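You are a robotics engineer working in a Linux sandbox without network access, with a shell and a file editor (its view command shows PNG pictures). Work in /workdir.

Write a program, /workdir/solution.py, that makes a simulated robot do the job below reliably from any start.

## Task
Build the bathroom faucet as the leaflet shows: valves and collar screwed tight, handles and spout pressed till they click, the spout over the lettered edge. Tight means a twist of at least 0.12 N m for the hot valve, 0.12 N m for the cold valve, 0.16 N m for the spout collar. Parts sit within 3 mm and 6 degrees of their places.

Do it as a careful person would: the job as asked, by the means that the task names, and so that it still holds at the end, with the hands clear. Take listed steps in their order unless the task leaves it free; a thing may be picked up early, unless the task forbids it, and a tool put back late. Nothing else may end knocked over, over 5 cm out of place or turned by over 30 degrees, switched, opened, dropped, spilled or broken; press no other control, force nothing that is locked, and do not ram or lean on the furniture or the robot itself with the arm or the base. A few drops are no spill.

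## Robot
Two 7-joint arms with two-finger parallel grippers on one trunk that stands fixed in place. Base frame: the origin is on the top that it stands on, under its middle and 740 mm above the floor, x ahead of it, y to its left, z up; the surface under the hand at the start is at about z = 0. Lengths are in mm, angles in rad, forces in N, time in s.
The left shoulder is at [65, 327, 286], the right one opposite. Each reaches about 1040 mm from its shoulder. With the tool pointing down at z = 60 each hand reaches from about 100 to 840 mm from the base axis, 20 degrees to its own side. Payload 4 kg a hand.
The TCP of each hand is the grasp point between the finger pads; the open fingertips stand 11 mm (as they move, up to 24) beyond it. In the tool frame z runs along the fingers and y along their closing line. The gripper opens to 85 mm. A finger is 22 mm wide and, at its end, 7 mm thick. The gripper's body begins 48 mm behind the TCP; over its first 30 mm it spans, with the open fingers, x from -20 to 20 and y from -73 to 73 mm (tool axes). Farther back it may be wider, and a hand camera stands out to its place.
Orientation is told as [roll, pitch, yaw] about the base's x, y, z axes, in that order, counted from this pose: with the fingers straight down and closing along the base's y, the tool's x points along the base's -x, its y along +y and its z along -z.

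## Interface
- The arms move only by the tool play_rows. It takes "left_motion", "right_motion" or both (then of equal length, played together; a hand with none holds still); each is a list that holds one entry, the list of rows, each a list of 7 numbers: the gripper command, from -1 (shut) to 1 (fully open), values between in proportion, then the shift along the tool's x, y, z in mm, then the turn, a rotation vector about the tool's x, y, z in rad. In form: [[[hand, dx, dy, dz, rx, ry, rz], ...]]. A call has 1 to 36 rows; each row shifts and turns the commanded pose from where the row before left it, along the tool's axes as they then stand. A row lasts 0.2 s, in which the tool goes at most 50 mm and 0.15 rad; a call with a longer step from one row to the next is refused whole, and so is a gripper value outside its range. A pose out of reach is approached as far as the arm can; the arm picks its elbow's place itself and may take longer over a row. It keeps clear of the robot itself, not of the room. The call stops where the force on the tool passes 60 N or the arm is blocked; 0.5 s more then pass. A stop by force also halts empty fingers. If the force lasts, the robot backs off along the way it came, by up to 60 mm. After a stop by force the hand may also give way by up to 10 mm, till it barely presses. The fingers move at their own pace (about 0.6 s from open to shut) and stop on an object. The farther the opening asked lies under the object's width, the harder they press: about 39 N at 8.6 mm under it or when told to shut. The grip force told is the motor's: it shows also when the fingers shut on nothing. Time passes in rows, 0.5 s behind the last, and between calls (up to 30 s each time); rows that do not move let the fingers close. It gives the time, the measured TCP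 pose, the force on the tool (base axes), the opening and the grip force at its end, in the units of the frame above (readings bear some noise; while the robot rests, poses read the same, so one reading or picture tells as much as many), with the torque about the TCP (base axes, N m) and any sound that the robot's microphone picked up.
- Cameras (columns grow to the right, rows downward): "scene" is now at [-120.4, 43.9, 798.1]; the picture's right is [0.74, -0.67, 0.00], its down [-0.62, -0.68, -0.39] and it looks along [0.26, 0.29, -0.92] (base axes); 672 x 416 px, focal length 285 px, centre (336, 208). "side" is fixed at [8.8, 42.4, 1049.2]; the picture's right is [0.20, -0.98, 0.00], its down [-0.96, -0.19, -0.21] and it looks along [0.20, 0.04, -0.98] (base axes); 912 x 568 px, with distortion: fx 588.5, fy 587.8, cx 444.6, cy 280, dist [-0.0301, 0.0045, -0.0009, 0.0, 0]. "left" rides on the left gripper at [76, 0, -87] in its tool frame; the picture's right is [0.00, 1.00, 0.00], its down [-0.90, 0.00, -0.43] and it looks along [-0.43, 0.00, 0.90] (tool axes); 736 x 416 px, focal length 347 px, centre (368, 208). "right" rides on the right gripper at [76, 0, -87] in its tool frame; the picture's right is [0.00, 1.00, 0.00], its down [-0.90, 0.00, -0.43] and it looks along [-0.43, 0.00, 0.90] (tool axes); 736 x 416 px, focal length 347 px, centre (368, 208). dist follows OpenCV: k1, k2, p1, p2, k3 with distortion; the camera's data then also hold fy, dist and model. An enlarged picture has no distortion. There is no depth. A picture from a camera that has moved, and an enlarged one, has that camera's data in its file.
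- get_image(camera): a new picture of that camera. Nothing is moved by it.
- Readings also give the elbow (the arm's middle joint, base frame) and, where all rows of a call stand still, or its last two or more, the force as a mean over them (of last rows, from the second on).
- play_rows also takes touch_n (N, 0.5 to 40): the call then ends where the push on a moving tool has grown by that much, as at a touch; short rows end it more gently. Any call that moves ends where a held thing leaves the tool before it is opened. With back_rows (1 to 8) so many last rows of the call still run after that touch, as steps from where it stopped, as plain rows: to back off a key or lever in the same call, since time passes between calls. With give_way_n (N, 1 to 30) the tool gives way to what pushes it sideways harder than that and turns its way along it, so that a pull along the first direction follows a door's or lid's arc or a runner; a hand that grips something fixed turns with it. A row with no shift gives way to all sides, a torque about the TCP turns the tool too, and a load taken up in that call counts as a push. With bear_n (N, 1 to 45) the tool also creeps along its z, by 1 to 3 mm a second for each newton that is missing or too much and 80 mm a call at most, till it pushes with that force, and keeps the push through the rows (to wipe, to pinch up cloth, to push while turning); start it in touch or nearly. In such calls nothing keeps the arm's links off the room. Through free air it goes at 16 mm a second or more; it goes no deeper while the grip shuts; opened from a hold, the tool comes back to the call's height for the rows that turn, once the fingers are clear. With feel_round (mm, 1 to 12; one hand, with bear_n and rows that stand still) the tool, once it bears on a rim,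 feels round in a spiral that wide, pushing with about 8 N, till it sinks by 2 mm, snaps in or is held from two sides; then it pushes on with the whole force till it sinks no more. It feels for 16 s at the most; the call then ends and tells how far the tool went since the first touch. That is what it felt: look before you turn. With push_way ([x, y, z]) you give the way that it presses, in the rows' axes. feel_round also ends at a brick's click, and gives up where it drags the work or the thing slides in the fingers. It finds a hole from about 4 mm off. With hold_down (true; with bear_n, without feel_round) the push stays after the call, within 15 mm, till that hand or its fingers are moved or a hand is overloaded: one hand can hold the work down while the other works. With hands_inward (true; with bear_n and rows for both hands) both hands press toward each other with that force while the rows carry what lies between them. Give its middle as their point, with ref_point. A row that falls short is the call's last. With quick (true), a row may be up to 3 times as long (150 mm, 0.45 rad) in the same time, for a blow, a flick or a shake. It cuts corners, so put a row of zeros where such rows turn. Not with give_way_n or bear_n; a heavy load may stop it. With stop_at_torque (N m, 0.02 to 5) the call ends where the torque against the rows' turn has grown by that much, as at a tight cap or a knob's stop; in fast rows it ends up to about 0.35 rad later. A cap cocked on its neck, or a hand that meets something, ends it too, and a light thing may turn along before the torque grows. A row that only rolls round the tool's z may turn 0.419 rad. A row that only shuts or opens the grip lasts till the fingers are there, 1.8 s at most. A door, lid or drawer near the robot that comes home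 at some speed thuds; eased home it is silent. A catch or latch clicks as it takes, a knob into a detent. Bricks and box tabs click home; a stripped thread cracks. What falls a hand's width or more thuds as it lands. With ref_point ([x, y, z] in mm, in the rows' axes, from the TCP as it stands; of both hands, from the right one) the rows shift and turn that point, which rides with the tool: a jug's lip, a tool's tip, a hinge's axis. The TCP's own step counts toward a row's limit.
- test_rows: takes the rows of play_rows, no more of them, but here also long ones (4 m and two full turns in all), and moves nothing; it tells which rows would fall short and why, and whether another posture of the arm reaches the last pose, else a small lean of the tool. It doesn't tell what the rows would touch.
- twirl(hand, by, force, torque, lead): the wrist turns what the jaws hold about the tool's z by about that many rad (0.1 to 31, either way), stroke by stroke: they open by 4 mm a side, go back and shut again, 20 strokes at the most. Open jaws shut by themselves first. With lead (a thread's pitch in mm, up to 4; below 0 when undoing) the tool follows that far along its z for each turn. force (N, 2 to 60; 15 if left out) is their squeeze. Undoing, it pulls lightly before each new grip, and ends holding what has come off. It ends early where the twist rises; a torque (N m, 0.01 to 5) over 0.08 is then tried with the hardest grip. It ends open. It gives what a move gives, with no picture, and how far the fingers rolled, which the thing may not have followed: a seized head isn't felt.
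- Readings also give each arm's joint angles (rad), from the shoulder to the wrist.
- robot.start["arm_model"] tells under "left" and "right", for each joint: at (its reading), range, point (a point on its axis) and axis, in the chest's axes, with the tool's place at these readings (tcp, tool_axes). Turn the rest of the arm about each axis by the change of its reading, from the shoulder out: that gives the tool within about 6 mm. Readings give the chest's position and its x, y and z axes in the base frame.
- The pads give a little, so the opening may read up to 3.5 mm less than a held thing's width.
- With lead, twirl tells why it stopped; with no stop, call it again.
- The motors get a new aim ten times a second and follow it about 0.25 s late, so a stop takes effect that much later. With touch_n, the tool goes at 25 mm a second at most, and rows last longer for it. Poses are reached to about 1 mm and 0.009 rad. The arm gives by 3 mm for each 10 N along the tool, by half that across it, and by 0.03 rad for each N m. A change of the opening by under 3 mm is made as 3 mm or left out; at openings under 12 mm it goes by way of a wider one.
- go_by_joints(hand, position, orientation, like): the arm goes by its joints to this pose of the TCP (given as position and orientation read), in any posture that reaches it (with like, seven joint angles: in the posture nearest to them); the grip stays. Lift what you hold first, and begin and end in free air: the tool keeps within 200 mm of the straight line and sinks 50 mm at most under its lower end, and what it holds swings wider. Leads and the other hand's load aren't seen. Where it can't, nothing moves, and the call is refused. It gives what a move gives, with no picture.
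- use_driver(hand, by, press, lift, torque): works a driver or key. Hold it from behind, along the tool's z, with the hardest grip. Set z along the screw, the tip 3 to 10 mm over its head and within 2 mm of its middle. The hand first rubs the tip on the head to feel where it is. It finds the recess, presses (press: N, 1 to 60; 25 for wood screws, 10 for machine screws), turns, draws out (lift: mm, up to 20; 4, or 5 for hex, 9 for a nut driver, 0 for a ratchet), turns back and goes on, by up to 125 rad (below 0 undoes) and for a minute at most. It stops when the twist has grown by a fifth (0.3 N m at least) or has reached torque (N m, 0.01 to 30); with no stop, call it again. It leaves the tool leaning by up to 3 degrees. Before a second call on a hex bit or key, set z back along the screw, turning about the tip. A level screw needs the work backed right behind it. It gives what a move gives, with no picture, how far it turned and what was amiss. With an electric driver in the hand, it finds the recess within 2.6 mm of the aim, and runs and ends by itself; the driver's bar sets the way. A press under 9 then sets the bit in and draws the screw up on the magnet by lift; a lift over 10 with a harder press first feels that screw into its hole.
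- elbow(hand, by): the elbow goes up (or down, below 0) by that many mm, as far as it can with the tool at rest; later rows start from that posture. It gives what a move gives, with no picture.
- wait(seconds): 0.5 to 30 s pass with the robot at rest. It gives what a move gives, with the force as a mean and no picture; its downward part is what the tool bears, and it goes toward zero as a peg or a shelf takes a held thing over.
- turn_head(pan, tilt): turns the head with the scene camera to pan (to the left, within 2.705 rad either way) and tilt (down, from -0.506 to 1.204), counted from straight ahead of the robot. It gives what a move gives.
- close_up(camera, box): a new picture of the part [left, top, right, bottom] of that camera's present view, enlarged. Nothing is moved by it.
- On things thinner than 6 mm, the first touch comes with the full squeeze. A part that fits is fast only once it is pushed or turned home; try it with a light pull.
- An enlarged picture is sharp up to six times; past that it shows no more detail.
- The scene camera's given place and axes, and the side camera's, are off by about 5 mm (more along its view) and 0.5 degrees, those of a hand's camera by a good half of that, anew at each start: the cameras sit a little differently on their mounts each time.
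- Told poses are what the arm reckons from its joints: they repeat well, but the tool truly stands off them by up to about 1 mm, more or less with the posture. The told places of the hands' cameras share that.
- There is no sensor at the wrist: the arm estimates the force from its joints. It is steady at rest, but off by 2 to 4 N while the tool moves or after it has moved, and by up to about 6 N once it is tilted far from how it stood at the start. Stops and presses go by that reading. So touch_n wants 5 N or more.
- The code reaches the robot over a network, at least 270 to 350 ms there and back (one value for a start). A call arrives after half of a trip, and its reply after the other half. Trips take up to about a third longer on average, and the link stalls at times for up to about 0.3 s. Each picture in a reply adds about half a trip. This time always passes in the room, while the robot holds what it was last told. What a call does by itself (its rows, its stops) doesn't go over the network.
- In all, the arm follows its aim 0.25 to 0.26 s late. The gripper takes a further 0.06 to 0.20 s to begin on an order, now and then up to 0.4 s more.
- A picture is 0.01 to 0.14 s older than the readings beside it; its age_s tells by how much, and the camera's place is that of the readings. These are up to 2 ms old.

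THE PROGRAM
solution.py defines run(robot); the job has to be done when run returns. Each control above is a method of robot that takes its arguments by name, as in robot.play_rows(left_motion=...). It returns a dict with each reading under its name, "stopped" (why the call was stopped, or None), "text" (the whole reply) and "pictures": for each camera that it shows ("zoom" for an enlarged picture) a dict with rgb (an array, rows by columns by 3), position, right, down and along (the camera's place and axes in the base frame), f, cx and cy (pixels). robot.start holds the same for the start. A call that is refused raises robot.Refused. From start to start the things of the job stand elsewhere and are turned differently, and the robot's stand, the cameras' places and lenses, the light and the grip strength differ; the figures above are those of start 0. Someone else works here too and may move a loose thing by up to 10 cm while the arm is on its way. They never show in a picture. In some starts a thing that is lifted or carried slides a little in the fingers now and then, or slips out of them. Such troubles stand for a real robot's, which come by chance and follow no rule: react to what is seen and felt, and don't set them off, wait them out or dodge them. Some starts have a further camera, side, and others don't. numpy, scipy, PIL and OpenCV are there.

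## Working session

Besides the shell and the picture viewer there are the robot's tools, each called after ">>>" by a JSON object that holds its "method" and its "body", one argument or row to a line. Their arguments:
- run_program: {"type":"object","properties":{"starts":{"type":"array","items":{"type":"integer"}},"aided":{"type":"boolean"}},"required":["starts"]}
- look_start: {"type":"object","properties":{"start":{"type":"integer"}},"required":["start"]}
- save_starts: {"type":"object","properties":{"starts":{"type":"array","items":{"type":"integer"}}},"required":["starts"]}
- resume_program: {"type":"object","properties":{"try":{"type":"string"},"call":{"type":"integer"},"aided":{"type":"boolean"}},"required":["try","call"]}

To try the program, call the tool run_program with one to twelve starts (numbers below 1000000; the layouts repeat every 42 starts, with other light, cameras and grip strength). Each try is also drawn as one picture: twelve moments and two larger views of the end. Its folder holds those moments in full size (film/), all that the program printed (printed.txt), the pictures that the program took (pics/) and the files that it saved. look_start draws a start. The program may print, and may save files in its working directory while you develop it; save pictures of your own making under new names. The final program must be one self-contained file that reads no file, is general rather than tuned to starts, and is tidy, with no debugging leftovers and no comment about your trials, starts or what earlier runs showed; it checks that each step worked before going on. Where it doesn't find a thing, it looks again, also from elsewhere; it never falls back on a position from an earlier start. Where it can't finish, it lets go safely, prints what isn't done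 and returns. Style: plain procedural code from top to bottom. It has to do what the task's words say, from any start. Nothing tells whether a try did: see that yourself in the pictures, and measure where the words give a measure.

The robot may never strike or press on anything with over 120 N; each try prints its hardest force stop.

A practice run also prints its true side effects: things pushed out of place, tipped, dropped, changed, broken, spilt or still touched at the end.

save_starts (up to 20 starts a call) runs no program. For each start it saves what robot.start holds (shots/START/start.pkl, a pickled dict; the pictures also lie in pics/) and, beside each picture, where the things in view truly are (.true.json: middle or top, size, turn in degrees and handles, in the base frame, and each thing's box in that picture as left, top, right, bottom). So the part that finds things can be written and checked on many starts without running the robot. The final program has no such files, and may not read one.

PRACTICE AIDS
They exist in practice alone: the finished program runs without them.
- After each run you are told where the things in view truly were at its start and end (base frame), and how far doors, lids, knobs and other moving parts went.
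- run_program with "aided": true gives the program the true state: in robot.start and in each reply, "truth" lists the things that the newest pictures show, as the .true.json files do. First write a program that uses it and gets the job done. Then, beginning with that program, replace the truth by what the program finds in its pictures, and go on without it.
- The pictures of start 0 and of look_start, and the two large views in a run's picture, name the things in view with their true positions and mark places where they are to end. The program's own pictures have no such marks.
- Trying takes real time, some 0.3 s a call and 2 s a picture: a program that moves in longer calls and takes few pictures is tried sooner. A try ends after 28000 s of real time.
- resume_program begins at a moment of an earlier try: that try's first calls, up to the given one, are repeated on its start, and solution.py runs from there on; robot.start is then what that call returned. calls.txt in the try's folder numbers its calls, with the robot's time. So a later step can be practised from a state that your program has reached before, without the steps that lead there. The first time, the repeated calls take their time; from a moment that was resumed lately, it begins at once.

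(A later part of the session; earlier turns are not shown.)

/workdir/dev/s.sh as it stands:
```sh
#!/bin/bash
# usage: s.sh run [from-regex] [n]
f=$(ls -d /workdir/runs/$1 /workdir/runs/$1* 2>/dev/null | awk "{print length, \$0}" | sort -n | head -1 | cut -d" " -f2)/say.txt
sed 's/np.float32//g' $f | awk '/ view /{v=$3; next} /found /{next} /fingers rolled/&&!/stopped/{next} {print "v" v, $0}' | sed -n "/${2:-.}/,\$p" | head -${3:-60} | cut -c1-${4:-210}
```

>>> {"method": "run_program", "body": {
  "starts": [3,4,41,1,7,33,12,9,11,2]
}}

```text
start 3: the program ran to its end; ended at 3419 s after 1102 calls; force stops 0; side effects: none; picture: runs/025_start3/film.png
truly, at the start (base frame, mm): valve cover middle [141.0, 129.0, 19.0], turned -169.0 degrees; valve cover middle [221.0, 76.0, 19.0], turned 176.0 degrees; plug rod middle [658.0, -24.0, 41.0], turned -22.0 degrees; hot valve middle [271.0, -180.0, 12.0], turned -2.0 degrees; hot faucet handle middle [381.0, 131.0, 13.0], turned 160.0 degrees; cold valve middle [65.0, 105.0, 12.0], turned -32.0 degrees; cold faucet handle middle [741.0, -164.0, 13.0], turned -138.0 degrees; spout collar middle [137.0, -15.0, 13.0], turned 57.0 degrees; faucet spout middle [575.0, -29.0, 80.0], turned -22.0 degrees; leaflet middle [446.0, 295.0, 133.0], turned -7.0 degrees; spout block middle [621.0, -9.0, 17.0], turned -22.0 degrees; valve block middle [135.0, -88.0, 10.0], turned 0.0 degrees
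truly, at the end (base frame, mm): valve cover middle [295.0, -48.0, 57.0], turned 161.0 degrees; valve cover middle [445.0, -48.0, 57.0], turned 177.0 degrees; plug rod middle [370.0, -10.0, 74.0], turned -22.0 degrees; hot valve middle [295.0, -48.0, 66.0], turned 110.0 degrees; hot faucet handle middle [295.0, -48.0, 90.0], turned 145.0 degrees; cold valve middle [445.0, -48.0, 66.0], turned -148.0 degrees; cold faucet handle middle [445.0, -48.0, 90.0], turned -122.0 degrees; spout collar middle [370.0, -48.0, 52.0], turned 150.0 degrees; faucet spout middle [556.0, -58.0, 11.0], turned -100.0 degrees
spout: the spout has slipped out
spout: the jaws missed the spout
spout: the spout is not to be found
spout: the jaws missed the spout
spout: the spout is not to be found
spout: the jaws missed the spout
spout: the spout is not to be found
spout: the jaws missed the spout
spout: the spout is not to be found
spout: the jaws missed the spout
Stopped: the spout could not be fitted. Not done: spout.

start 4: the program ran to its end; ended at 1436 s after 543 calls; force stops 27, the hardest at 92 N; side effects: none; picture: runs/025_start4/film.png
truly, at the start (base frame, mm): valve cover middle [435.0, 84.0, 19.0], turned 12.0 degrees; valve cover middle [193.0, 123.0, 19.0], turned 151.0 degrees; plug rod middle [762.0, -9.0, 41.0], turned -18.0 degrees; hot valve middle [591.0, 108.0, 12.0], turned -64.0 degrees; hot faucet handle middle [447.0, -189.0, 13.0], turned -56.0 degrees; cold valve middle [221.0, 42.0, 12.0], turned -2.0 degrees; cold faucet handle middle [737.0, -193.0, 13.0], turned -73.0 degrees; spout collar middle [372.0, -179.0, 13.0], turned -160.0 degrees; faucet spout middle [679.0, -20.0, 80.0], turned -18.0 degrees; leaflet middle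 [578.0, 264.0, 133.0], turned 4.0 degrees; valve block middle [235.0, -88.0, 10.0], turned 0.0 degrees; spout block middle [723.0, 3.0, 17.0], turned -18.0 degrees
truly, at the end (base frame, mm): valve cover middle [395.0, -49.0, 57.0], turned 12.0 degrees; valve cover middle [544.0, -48.0, 57.0], turned 106.0 degrees; plug rod middle [473.0, -16.0, 73.0], turned -1.0 degrees; hot valve middle [395.0, -48.0, 66.0], turned -29.0 degrees; hot faucet handle middle [395.0, -48.0, 90.0], turned -26.0 degrees; cold valve middle [545.0, -48.0, 66.0], turned 1.0 degrees; cold faucet handle middle [545.0, -48.0, 90.0], turned -58.0 degrees; spout collar middle [470.0, -48.0, 52.0], turned -178.0 degrees; faucet spout middle [679.0, -20.0, 80.0], turned -18.0 degrees
ings are from after the stop); the commanded pose is now the measured one
rod: the left arm was stopped: stopped (left hand): the force on the tool passed its limit at 87 N (the readings are from after the stop); the commanded pose is now the measured one
rod: the left arm was stopped: stopped (left hand): the force on the tool passed its limit at 83 N (the readings are from after the stop); the commanded pose is now the measured one
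rod: the left arm was stopped: stopped (left hand): the force on the tool passed its limit at 90 N (the readings are from after the stop); the commanded pose is now the measured one
rod: the left arm was stopped: stopped (left hand): the force on the tool passed its limit at 88 N (the readings are from after the stop); the commanded pose is now the measured one
rod: the left arm was stopped: stopped (left hand): the force on the tool passed its limit at 84 N (the readings are from after the stop); the commanded pose is now the measured one
rod: the left arm was stopped: stopped (left hand): the force on the tool passed its limit at 85 N (the readings are from after the stop); the commanded pose is now the measured one
rod: the left arm was stopped: stopped (left hand): the force on the tool passed its limit at 88 N (the readings are from after the stop); the commanded pose is now the measured one
rod: the left arm was stopped: stopped (left hand): the force on the tool passed its limit at 88 N (the readings are from after the stop); the commanded pose is now the measured one
rod: the left arm was stopped: stopped (left hand): the force on the tool passed its limit at 73 N (the readings are from after the stop); the commanded pose is now the measured one
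rod: the left arm was stopped: stopped (left hand): the force on the tool passed its limit at 89 N (the readings are from after the stop); the commanded pose is now the measured one
rod: the left arm was stopped: stopped (left hand): the force on the tool passed its limit at 88 N (the readings are from after the stop); the commanded pose is now the measured one
rod: the left arm was stopped: stopped (left hand): the force on the tool passed its limit at 89 N (the readings are from after the stop); the commanded pose is now the measured one
rod: the left arm was stopped: stopped (left hand): the force on the tool passed its limit at 92 N (the readings are from after the stop); the commanded pose is now the measured one
Stopped: the rod could not be fitted. Not done: rod, spout.

start 41: the program ran to its end; ended at 1104 s after 434 calls; force stops 0; side effects: none; picture: runs/025_start41/film.png
truly, at the start (base frame, mm): valve cover middle [466.0, -139.0, 19.0], turned -35.0 degrees; valve cover middle [355.0, -221.0, 19.0], turned -154.0 degrees; plug rod middle [720.0, -36.0, 41.0], turned 24.0 degrees; hot valve middle [479.0, 79.0, 12.0], turned 123.0 degrees; hot faucet handle middle [585.0, 65.0, 13.0], turned 87.0 degrees; cold valve middle [319.0, -72.0, 12.0], turned -161.0 degrees; cold faucet handle middle [789.0, -226.0, 13.0], turned -83.0 degrees; spout collar middle [270.0, -189.0, 13.0], turned -6.0 degrees; faucet spout middle [665.0, -99.0, 80.0], turned 24.0 degrees; leaflet middle [446.0, 291.0, 133.0], turned 1.0 degrees; valve block middle [235.0, -88.0, 10.0], turned 0.0 degrees; spout block middle [683.0, -53.0, 17.0], turned 24.0 degrees
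truly, at the end (base frame, mm): valve cover middle [395.0, -48.0, 57.0], turned 11.0 degrees; valve cover middle [545.0, -47.0, 57.0], turned -138.0 degrees; plug rod middle [415.0, 137.0, 6.0], turned -76.0 degrees; hot valve middle [395.0, -48.0, 66.0], turned 120.0 degrees; hot faucet handle middle [395.0, -48.0, 90.0], turned 102.0 degrees; cold valve middle [545.0, -48.0, 66.0], turned -179.0 degrees; cold faucet handle middle [545.0, -48.0, 90.0], turned -53.0 degrees; spout collar middle [470.0, -48.0, 52.0], turned 28.0 degrees; faucet spout middle [470.0, -82.0, 111.0], turned 0.0 degrees
The faucet is built.

start 1: the program ran to its end; ended at 886 s after 436 calls; force stops 0; side effects: none; picture: runs/025_start1/film.png
truly, at the start (base frame, mm): valve cover middle [129.0, 128.0, 19.0], turned 120.0 degrees; valve cover middle [443.0, 292.0, 19.0], turned -29.0 degrees; plug rod middle [446.0, -174.0, 41.0], turned -70.0 degrees; hot valve middle [426.0, 358.0, 12.0], turned -94.0 degrees; hot faucet handle middle [386.0, 117.0, 13.0], turned -105.0 degrees; cold valve middle [150.0, 286.0, 12.0], turned -23.0 degrees; cold faucet handle middle [150.0, -107.0, 13.0], turned -143.0 degrees; spout collar middle [410.0, 211.0, 13.0], turned 176.0 degrees; faucet spout middle [387.0, -115.0, 80.0], turned -70.0 degrees; spout block middle [433.0, -136.0, 17.0], turned -70.0 degrees; valve block middle [262.0, 315.0, 10.0], turned -90.0 degrees; leaflet middle [657.0, 17.0, 133.0], turned -89.0 degrees
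truly, at the end (base frame, mm): valve cover middle [129.0, 128.0, 19.0], turned 120.0 degrees; valve cover middle [358.0, 330.0, 19.0], turned -29.0 degrees; plug rod middle [446.0, -174.0, 41.0], turned -70.0 degrees; hot valve middle [302.0, 155.0, 66.0], turned -136.0 degrees; hot faucet handle middle [386.0, 117.0, 13.0], turned -105.0 degrees; cold valve middle [479.0, 54.0, 12.0], turned 165.0 degrees; cold faucet handle middle [150.0, -107.0, 13.0], turned -143.0 degrees; spout collar middle [410.0, 211.0, 13.0], turned 176.0 degrees; faucet spout middle [387.0, -115.0, 80.0], turned -70.0 degrees
Stopped: the cold valve could not be fitted. Not done: cold valve, collar, first cover, second cover, hot handle, cold handle, rod, spout.

start 7: the program ran to its end; ended at 1466 s after 594 calls; force stops 0; side effects: none; picture: runs/025_start7/film.png
truly, at the start (base frame, mm): valve cover middle [409.0, 234.0, 19.0], turned 23.0 degrees; valve cover middle [479.0, -38.0, 19.0], turned 165.0 degrees; plug rod middle [316.0, -217.0, 41.0], turned -107.0 degrees; hot valve middle [419.0, 154.0, 12.0], turned 33.0 degrees; hot faucet handle middle [155.0, -54.0, 13.0], turned 164.0 degrees; cold valve middle [374.0, 52.0, 19.0], turned -88.0 degrees; cold faucet handle middle [208.0, 155.0, 13.0], turned -168.0 degrees; spout collar middle [152.0, 373.0, 13.0], turned 66.0 degrees; faucet spout middle [304.0, -135.0, 80.0], turned -107.0 degrees; spout block middle [328.0, -179.0, 17.0], turned -107.0 degrees; valve block middle [262.0, 315.0, 10.0], turned -90.0 degrees; leaflet middle [643.0, 113.0, 133.0], turned -96.0 degrees
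truly, at the end (base frame, mm): valve cover middle [302.0, 5.0, 57.0], turned 23.0 degrees; valve cover middle [302.0, 156.0, 57.0], turned -166.0 degrees; plug rod middle [340.0, 80.0, 74.0], turned -78.0 degrees; hot valve middle [302.0, 155.0, 66.0], turned 89.0 degrees; hot faucet handle middle [302.0, 155.0, 90.0], turned 149.0 degrees; cold valve middle [302.0, 5.0, 66.0], turned -116.0 degrees; cold faucet handle middle [302.0, 5.0, 90.0], turned -168.0 degrees; spout collar middle [302.0, 80.0, 52.0], turned 51.0 degrees; faucet spout middle [268.0, 81.0, 111.0], turned -91.0 degrees
cold valve: the jaws missed the cold valve
cold valve: the cold valve is not to be found
The faucet is built.

start 33: the program ran to its end; ended at 1078 s after 404 calls; force stops 0; side effects: none; picture: runs/025_start33/film.png
truly, at the start (base frame, mm): valve cover middle [306.0, 293.0, 19.0], turned 178.0 degrees; valve cover middle [86.0, 241.0, 19.0], turned 93.0 degrees; plug rod middle [258.0, -294.0, 41.0], turned -62.0 degrees; hot valve middle [28.0, 102.0, 12.0], turned 122.0 degrees; hot faucet handle middle [144.0, 115.0, 13.0], turned 170.0 degrees; cold valve middle [92.0, 29.0, 12.0], turned -100.0 degrees; cold faucet handle middle [385.0, -163.0, 13.0], turned 10.0 degrees; spout collar middle [392.0, 315.0, 13.0], turned -173.0 degrees; faucet spout middle [191.0, -244.0, 80.0], turned -62.0 degrees; leaflet middle [589.0, 133.0, 133.0], turned -91.0 degrees; spout block middle [240.0, -258.0, 17.0], turned -62.0 degrees; valve block middle [212.0, 265.0, 10.0], turned -90.0 degrees
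truly, at the end (base frame, mm): valve cover middle [253.0, -45.0, 57.0], turned 162.0 degrees; valve cover middle [251.0, 105.0, 57.0], turned -12.0 degrees; plug rod middle [290.0, 30.0, 74.0], turned -32.0 degrees; hot valve middle [252.0, 105.0, 66.0], turned 74.0 degrees; hot faucet handle middle [252.0, 105.0, 90.0], turned 155.0 degrees; cold valve middle [252.0, -45.0, 66.0], turned -88.0 degrees; cold faucet handle middle [252.0, -45.0, 90.0], turned 11.0 degrees; spout collar middle [252.0, 30.0, 52.0], turned 95.0 degrees; faucet spout middle [218.0, 30.0, 111.0], turned -90.0 degrees
The faucet is built.

start 12: the program ran to its end; ended at 1298 s after 525 calls; force stops 0; side effects: none; picture: runs/025_start12/film.png
truly, at the start (base frame, mm): valve cover middle [367.0, 396.0, 19.0], turned -94.0 degrees; valve cover middle [134.0, 430.0, 19.0], turned 38.0 degrees; plug rod middle [312.0, -9.0, 41.0], turned -97.0 degrees; hot faucet handle middle [445.0, 272.0, 13.0], turned -6.0 degrees; cold valve middle [379.0, 230.0, 12.0], turned -74.0 degrees; cold faucet handle middle [100.0, 45.0, 13.0], turned -107.0 degrees; spout collar middle [334.0, 499.0, 13.0], turned -118.0 degrees; faucet spout middle [285.0, 70.0, 80.0], turned -97.0 degrees; spout block middle [317.0, 31.0, 17.0], turned -97.0 degrees; leaflet middle [597.0, 339.0, 133.0], turned -88.0 degrees; valve block middle [212.0, 515.0, 10.0], turned -90.0 degrees
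truly, at the end (base frame, mm): valve cover middle [252.0, 356.0, 57.0], turned -79.0 degrees; valve cover middle [252.0, 205.0, 57.0], turned -22.0 degrees; plug rod middle [290.0, 280.0, 74.0], turned -67.0 degrees; hot faucet handle middle [252.0, 355.0, 90.0], turned 8.0 degrees; cold valve middle [252.0, 205.0, 66.0], turned 91.0 degrees; cold faucet handle middle [252.0, 205.0, 90.0], turned 43.0 degrees; spout collar middle [252.0, 280.0, 52.0], turned -177.0 degrees; faucet spout middle [218.0, 280.0, 111.0], turned -91.0 degrees
The faucet is built.

start 9: the program ran to its end; ended at 1095 s after 509 calls; force stops 0; side effects: none; picture: runs/025_start9/film.png
truly, at the start (base frame, mm): valve cover middle [159.0, 556.0, 19.0], turned 59.0 degrees; valve cover middle [395.0, 548.0, 19.0], turned 42.0 degrees; plug rod middle [415.0, -103.0, 41.0], turned -91.0 degrees; hot valve middle [408.0, 332.0, 12.0], turned 96.0 degrees; hot faucet handle middle [469.0, 172.0, 13.0], turned -55.0 degrees; cold valve middle [122.0, 255.0, 12.0], turned -22.0 degrees; cold faucet handle middle [260.0, -95.0, 13.0], turned -163.0 degrees; spout collar middle [449.0, 435.0, 13.0], turned -42.0 degrees; faucet spout middle [381.0, -27.0, 80.0], turned -91.0 degrees; spout block middle [416.0, -63.0, 17.0], turned -91.0 degrees; valve block middle [262.0, 465.0, 10.0], turned -90.0 degrees; leaflet middle [628.0, 282.0, 133.0], turned -89.0 degrees
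truly, at the end (base frame, mm): valve cover middle [159.0, 556.0, 19.0], turned 59.0 degrees; valve cover middle [395.0, 548.0, 19.0], turned 42.0 degrees; plug rod middle [415.0, -103.0, 41.0], turned -91.0 degrees; hot valve middle [302.0, 305.0, 66.0], turned -134.0 degrees; hot faucet handle middle [469.0, 172.0, 13.0], turned -55.0 degrees; cold valve middle [108.0, 295.0, 12.0], turned -34.0 degrees; cold faucet handle middle [260.0, -95.0, 13.0], turned -163.0 degrees; spout collar middle [449.0, 435.0, 13.0], turned -42.0 degrees; faucet spout middle [381.0, -27.0, 80.0], turned -91.0 degrees
Stopped: the cold valve could not be fitted. Not done: cold valve, collar, first cover, second cover, hot handle, cold handle, rod, spout.

start 11: the program ran to its end; ended at 1083 s after 458 calls; force stops 0; side effects: none; picture: runs/025_start11/film.png
truly, at the start (base frame, mm): valve cover middle [350.0, 168.0, 19.0], turned -22.0 degrees; valve cover middle [290.0, 325.0, 19.0], turned -97.0 degrees; plug rod middle [225.0, -119.0, 41.0], turned -70.0 degrees; hot valve middle [163.0, 201.0, 12.0], turned 135.0 degrees; hot faucet handle middle [53.0, 124.0, 13.0], turned 112.0 degrees; cold valve middle [165.0, 115.0, 12.0], turned -9.0 degrees; cold faucet handle middle [375.0, 76.0, 13.0], turned -155.0 degrees; spout collar middle [339.0, 417.0, 13.0], turned 25.0 degrees; faucet spout middle [166.0, -61.0, 80.0], turned -70.0 degrees; leaflet middle [584.0, 169.0, 133.0], turned -84.0 degrees; valve block middle [212.0, 365.0, 10.0], turned -90.0 degrees; spout block middle [211.0, -82.0, 17.0], turned -70.0 degrees
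truly, at the end (base frame, mm): valve cover middle [252.0, 55.0, 57.0], turned -40.0 degrees; valve cover middle [253.0, 205.0, 57.0], turned -97.0 degrees; plug rod middle [290.0, 130.0, 74.0], turned -69.0 degrees; hot valve middle [252.0, 205.0, 66.0], turned -135.0 degrees; hot faucet handle middle [252.0, 205.0, 90.0], turned 90.0 degrees; cold valve middle [252.0, 55.0, 66.0], turned -103.0 degrees; cold faucet handle middle [252.0, 55.0, 90.0], turned -140.0 degrees; spout collar middle [252.0, 130.0, 52.0], turned -34.0 degrees; faucet spout middle [218.0, 130.0, 111.0], turned -90.0 degrees
The faucet is built.

start 2: the program ran to its end; ended at 1021 s after 383 calls; force stops 0; side effects: none; picture: runs/025_start2/film.png
truly, at the start (base frame, mm): valve cover middle [191.0, 251.0, 19.0], turned -94.0 degrees; valve cover middle [94.0, 235.0, 19.0], turned 144.0 degrees; plug rod middle [375.0, -202.0, 41.0], turned -59.0 degrees; hot valve middle [165.0, 125.0, 12.0], turned -98.0 degrees; hot faucet handle middle [457.0, 148.0, 13.0], turned -86.0 degrees; cold valve middle [378.0, 250.0, 12.0], turned -79.0 degrees; cold faucet handle middle [112.0, -61.0, 13.0], turned 1.0 degrees; spout collar middle [370.0, 368.0, 13.0], turned 150.0 degrees; faucet spout middle [306.0, -155.0, 80.0], turned -59.0 degrees; spout block middle [355.0, -167.0, 17.0], turned -59.0 degrees; leaflet middle [610.0, 51.0, 133.0], turned -92.0 degrees; valve block middle [262.0, 315.0, 10.0], turned -90.0 degrees
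truly, at the end (base frame, mm): valve cover middle [302.0, 155.0, 57.0], turned -109.0 degrees; valve cover middle [301.0, 5.0, 57.0], turned -141.0 degrees; plug rod middle [340.0, 80.0, 74.0], turned -14.0 degrees; hot valve middle [302.0, 155.0, 66.0], turned -133.0 degrees; hot faucet handle middle [302.0, 155.0, 90.0], turned -77.0 degrees; cold valve middle [302.0, 5.0, 66.0], turned -119.0 degrees; cold faucet handle middle [302.0, 5.0, 90.0], turned 31.0 degrees; spout collar middle [302.0, 80.0, 52.0], turned 106.0 degrees; faucet spout middle [268.0, 80.0, 111.0], turned -90.0 degrees
hot handle: the jaws missed the hot handle
The faucet is built.
```

```bash
cd /workdir; dev/s.sh 025_start4 ' rod .[0-9 ]' 22 190;  echo; dev/s.sh 025_start41 ' rod .[0-9 ]' 22 170
```

```text
v102 1171 rod [760.8  -9.4   5.1] z[   0.    0. 1000.] y0.00 ('right', 0.79, True)
v104 1180   seen [761.2  -9.2   4.9] z[   0.    0. 1000.] y0.00 off [0.52 0.  ]
v105 1198     track rod [0.94 0.99 0.79 0.96 0.88 0.98] 0.99 [5.91 0.7  5.01] [-0.01  0.11 -0.  ]
v106 1198   plate 0.06 [0.18 0.18 0.08]
v106 1203   lowered 31.00 [ 2.4 -2.   1.5]
v107 1206     track rod [0.95 0.96 0.87 0.95 0.67 0.84] 0.95 [-0.47 -0.08 -0.39] [ 0.   -0.01 -0.  ]
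v108 1206   plate 0.06 [0.05 0.41 0.11]
v108 1212   lowered 0.40 [ 0.1 -3.4  1.8]
v109 1214     track rod [0.37 0.29 0.4  0.39 0.33 0.26] 0.37 [ 0.12 -0.03 -0.05] [ 0.  0. -0.]
v109 1214   seat 0.37 0.20 0.83 [38.  -0.1 38. ] z[  -0.   -0. 1000.] y-0.00
v110 1229     track rod [0.17 0.45 0.15 0.33 0.3  0.27] 0.45 [1.62 0.64 0.94] [-0.01 -0.01  0.  ]
v110 1229   seat 0.45 0.40 1.00 [38.6 -1.6 38.9] z[  15.    9. 1000.] y-0.00
v111 1231     track rod [0.17 0.3  0.44 0.44 0.18 0.16] 0.44 [ 0.98  0.23 -2.81] [-0.01  0.   -0.  ]
v111 1231   seat 0.44 0.34 1.00 [38.2 -1.  35.2] z[  15.   -5. 1000.] y0.00
v112 1234     track rod [0.18 0.39 0.52 0.24 0.17 0.19] 0.52 [-0.17  0.6   1.81] [-0.02  0.02  0.  ]
v112 1234   seat 0.52 0.31 1.00 [38.6  0.2 39.8] z[  16.  -17. 1000.] y0.00
v113 1237     track rod [0.11 0.24 0.44 0.41 0.16 0.32] 0.44 [0.56 1.22 1.22] [-0.    0.01  0.  ]
v113 1237   seat 0.44 0.34 1.00 [39.2 -0.6 39.2] z[   5.   -6. 1000.] y0.00
v114 1241     track rod [0.18 0.33 0.25 0.39 0.13 0.1 ] 0.39 [1.24 0.57 2.78] [-0.02 -0.    0.  ]
v114 1241   seat 0.39 0.36 1.00 [38.6 -1.2 40.8] z[  17.    4. 1000.] y-0.00
v115 1243     track rod [0.16 0.52 0.41 0.38 0.17] 0.52 [ 0.86  0.29 -0.32] [-0.02  0.01  0.  ]
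v115 1243   seat 0.52 0.36 1.00 [38.3 -0.9 37.7] z[  24.   -9. 1000.] y0.00

v76 988 rod [718.8 -36.6   3.7] z[   0.    0. 1000.] y0.00 ('right', 0.79, True)
v78 1004   seen [719.  -36.3   4.6] z[   0.    0. 1000.] y0.00 off [0.95 0.  ]
v79 1016     track rod [0.87 0.95 0.35 0.92 0.34 0.59] 0.95 [4.96 1.06 4.57] [-0.02  0.09 -0.  ]
v80 1016   plate 0.19 [-0.2  -0.43  0.07]
v80 1020   lowered 30.00 [ 4.1 -3.3 -4. ]
v81 1023     track rod [0.93 0.27 0.57 0.3  0.58 0.79] 0.93 [-0.32 -0.12 -0.31] [-0.   -0.01 -0.  ]
v82 1023   plate 0.19 [-0.22 -0.4   0.03]
v82 1029   lowered -1.40 [ 2.8 -1.9 -2.6]
v82 1030 ODD play_rows {} heard: thud
v83 1031     track rod [0.33 0.34 0.24 0.32 0.35 0.23] 0.39 [-0.5   0.46 -2.77] [-0.02  0.   -0.  ]
v83 1031   seat 0.39 -0.07 1.00 [38.5  0.5 35.2] z[  16.   -4. 1000.] y0.00
v84 1035     track rod [0.21 0.29 0.34 0.43 0.45 0.27] 0.45 [0.24 0.29 2.17] [ 0.01  0.01 -0.  ]
v84 1035   seat 0.45 0.45 0.67 [38.3 -0.2 40.2] z[  -8.  -12. 1000.] y-0.00
v85 1048     track rod [0.23 0.29 0.34 0.55 0.29 0.37] 0.55 [-0.13  0.34  2.58] [-0.01 -0.01  0.  ]
v85 1048   seat 0.55 0.43 0.52 [38.3  0.1 40.6] z[   9.   14. 1000.] y-0.00
v85 1048 spout [651.7 -68.2   4.6] z[   0.    0. 1000.] y-1.15 ('right', 0, True)
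v87 1054   seen [651.7 -69.1   5. ] z[   0.    0. 1000.] y-1.15 off [1.05 0.  ]
v88 1070     track spout end [0.48 0.61 0.75 0.62 0.65 0.64] 0.77 [ 3.22 -0.19 -0.97] [0.   0.02 0.  ]
v89 1070   plate 0.19 [-0.16  0.03 -0.16]
v89 1076   lowered 0.20 [ 1.1 -1.  -0.6]
v90 1078     track spout [0.66 0.67 0.64 0.58 0.62 0.61] 0.66 [-0.06 -0.46  0.65] [-0.    0.   -0.01]
v90 1078   seat 0.66 0.72 0.86 [-0.5  0.1 37.6] z[   2.   -2. 1000.] y3.13
```

```bash
cd /workdir; dev/s.sh 025_start1 'cold valve .' 34 130 | tail -22; echo; dev/s.sh 025_start9 'cold valve .' 12 130
```

```text
v44 416 cold valve [156.2 319.2  10.8] z[-406. -914.    0.] y-1.99 None
v44 416   drag right [38.97 22.5   0.  ] 0.30
v48 433 cold valve [155.9 319.2  11.6] z[-389. -921.    0.] y-1.97 None
v48 433   drag right [ 22.5  -38.97   0.  ] 0.30
v52 460 cold valve [155.1 324.   11.8] z[-398. -917.    0.] y-1.98 None
v52 460   drag right [ 31.82 -31.82   0.  ] 0.30
v56 480 cold valve [154.8 324.2  11.7] z[-384. -923.    0.] y-1.96 None
v56 480   drag right [ 11.65 -43.47   0.  ] 0.30
v60 498 cold valve [154.6 326.2  11.5] z[-385. -923.    0.] y-1.97 None
v60 498   drag right [31.82 31.82  0.  ] 0.30
v64 517 cold valve [154.1 326.3  11.6] z[-368. -930.    0.] y-1.95 None
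v64 517   drag right [ 31.82 -31.82   0.  ] 0.30
v68 539 cold valve [154.1 328.   12. ] z[-370. -929.    0.] y-1.95 None
v68 539   drag right [ 31.82 -31.82   0.  ] 0.30
v72 557 cold valve [153.5 331.2  11.7] z[-369. -929.    0.] y-1.95 None
v72 557   drag right [ 22.5  -38.97   0.  ] 0.30
v76 574 cold valve [153.9 333.3  11.6] z[-374. -927.    0.] y-1.95 None
v76 574   drag right [ 31.82 -31.82   0.  ] 0.30
v80 593 cold valve [152.3 334.   10.8] z[-357. -934.    0.] y-1.94 None
v80 593   drag right [ 38.97 -22.5    0.  ] 0.30
v84 610 cold valve [151.4 334.3  10.4] z[-353. -936.    0.] y-1.93 None
v84 610   drag right [ 38.97 -22.5    0.  ] 0.30

v29 341 cold valve [132.5 279.8  10.4] z[-393. -919.    0.] y-1.98 None
v29 341   drag right [ 31.82 -31.82   0.  ] 0.30
v33 364 cold valve [131.6 282.7  10.7] z[-378. -926.    0.] y-1.96 None
v33 364   drag right [ 31.82 -31.82   0.  ] 0.30
v37 380 cold valve [131.6 284.4  11.7] z[-374. -927.    0.] y-1.95 None
v37 380   drag right [ 31.82 -31.82   0.  ] 0.30
v41 396 cold valve [130.8 286.6  11.4] z[-373. -928.    0.] y-1.95 None
v41 396   drag right [ 38.97 -22.5    0.  ] 0.30
v45 413 cold valve [130.7 289.6  11.7] z[-374. -927.    0.] y-1.95 None
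v45 413   drag right [ 22.5  -38.97   0.  ] 0.30
v49 442 cold valve [129.9 292.   12.3] z[-376. -927.    0.] y-1.96 None
v49 442   drag right [ 22.5  -38.97   0.  ] 0.30
```

```bash
cd /workdir; wc -l src/*
```

```text
  123 src/00_head.py
  110 src/10_geom.py
  251 src/20_arm.py
  130 src/30_motion.py
  192 src/40_sight.py
  280 src/45_find.py
  179 src/50_plan.py
  314 src/55_look.py
  358 src/60_work.py
 1937 total
```

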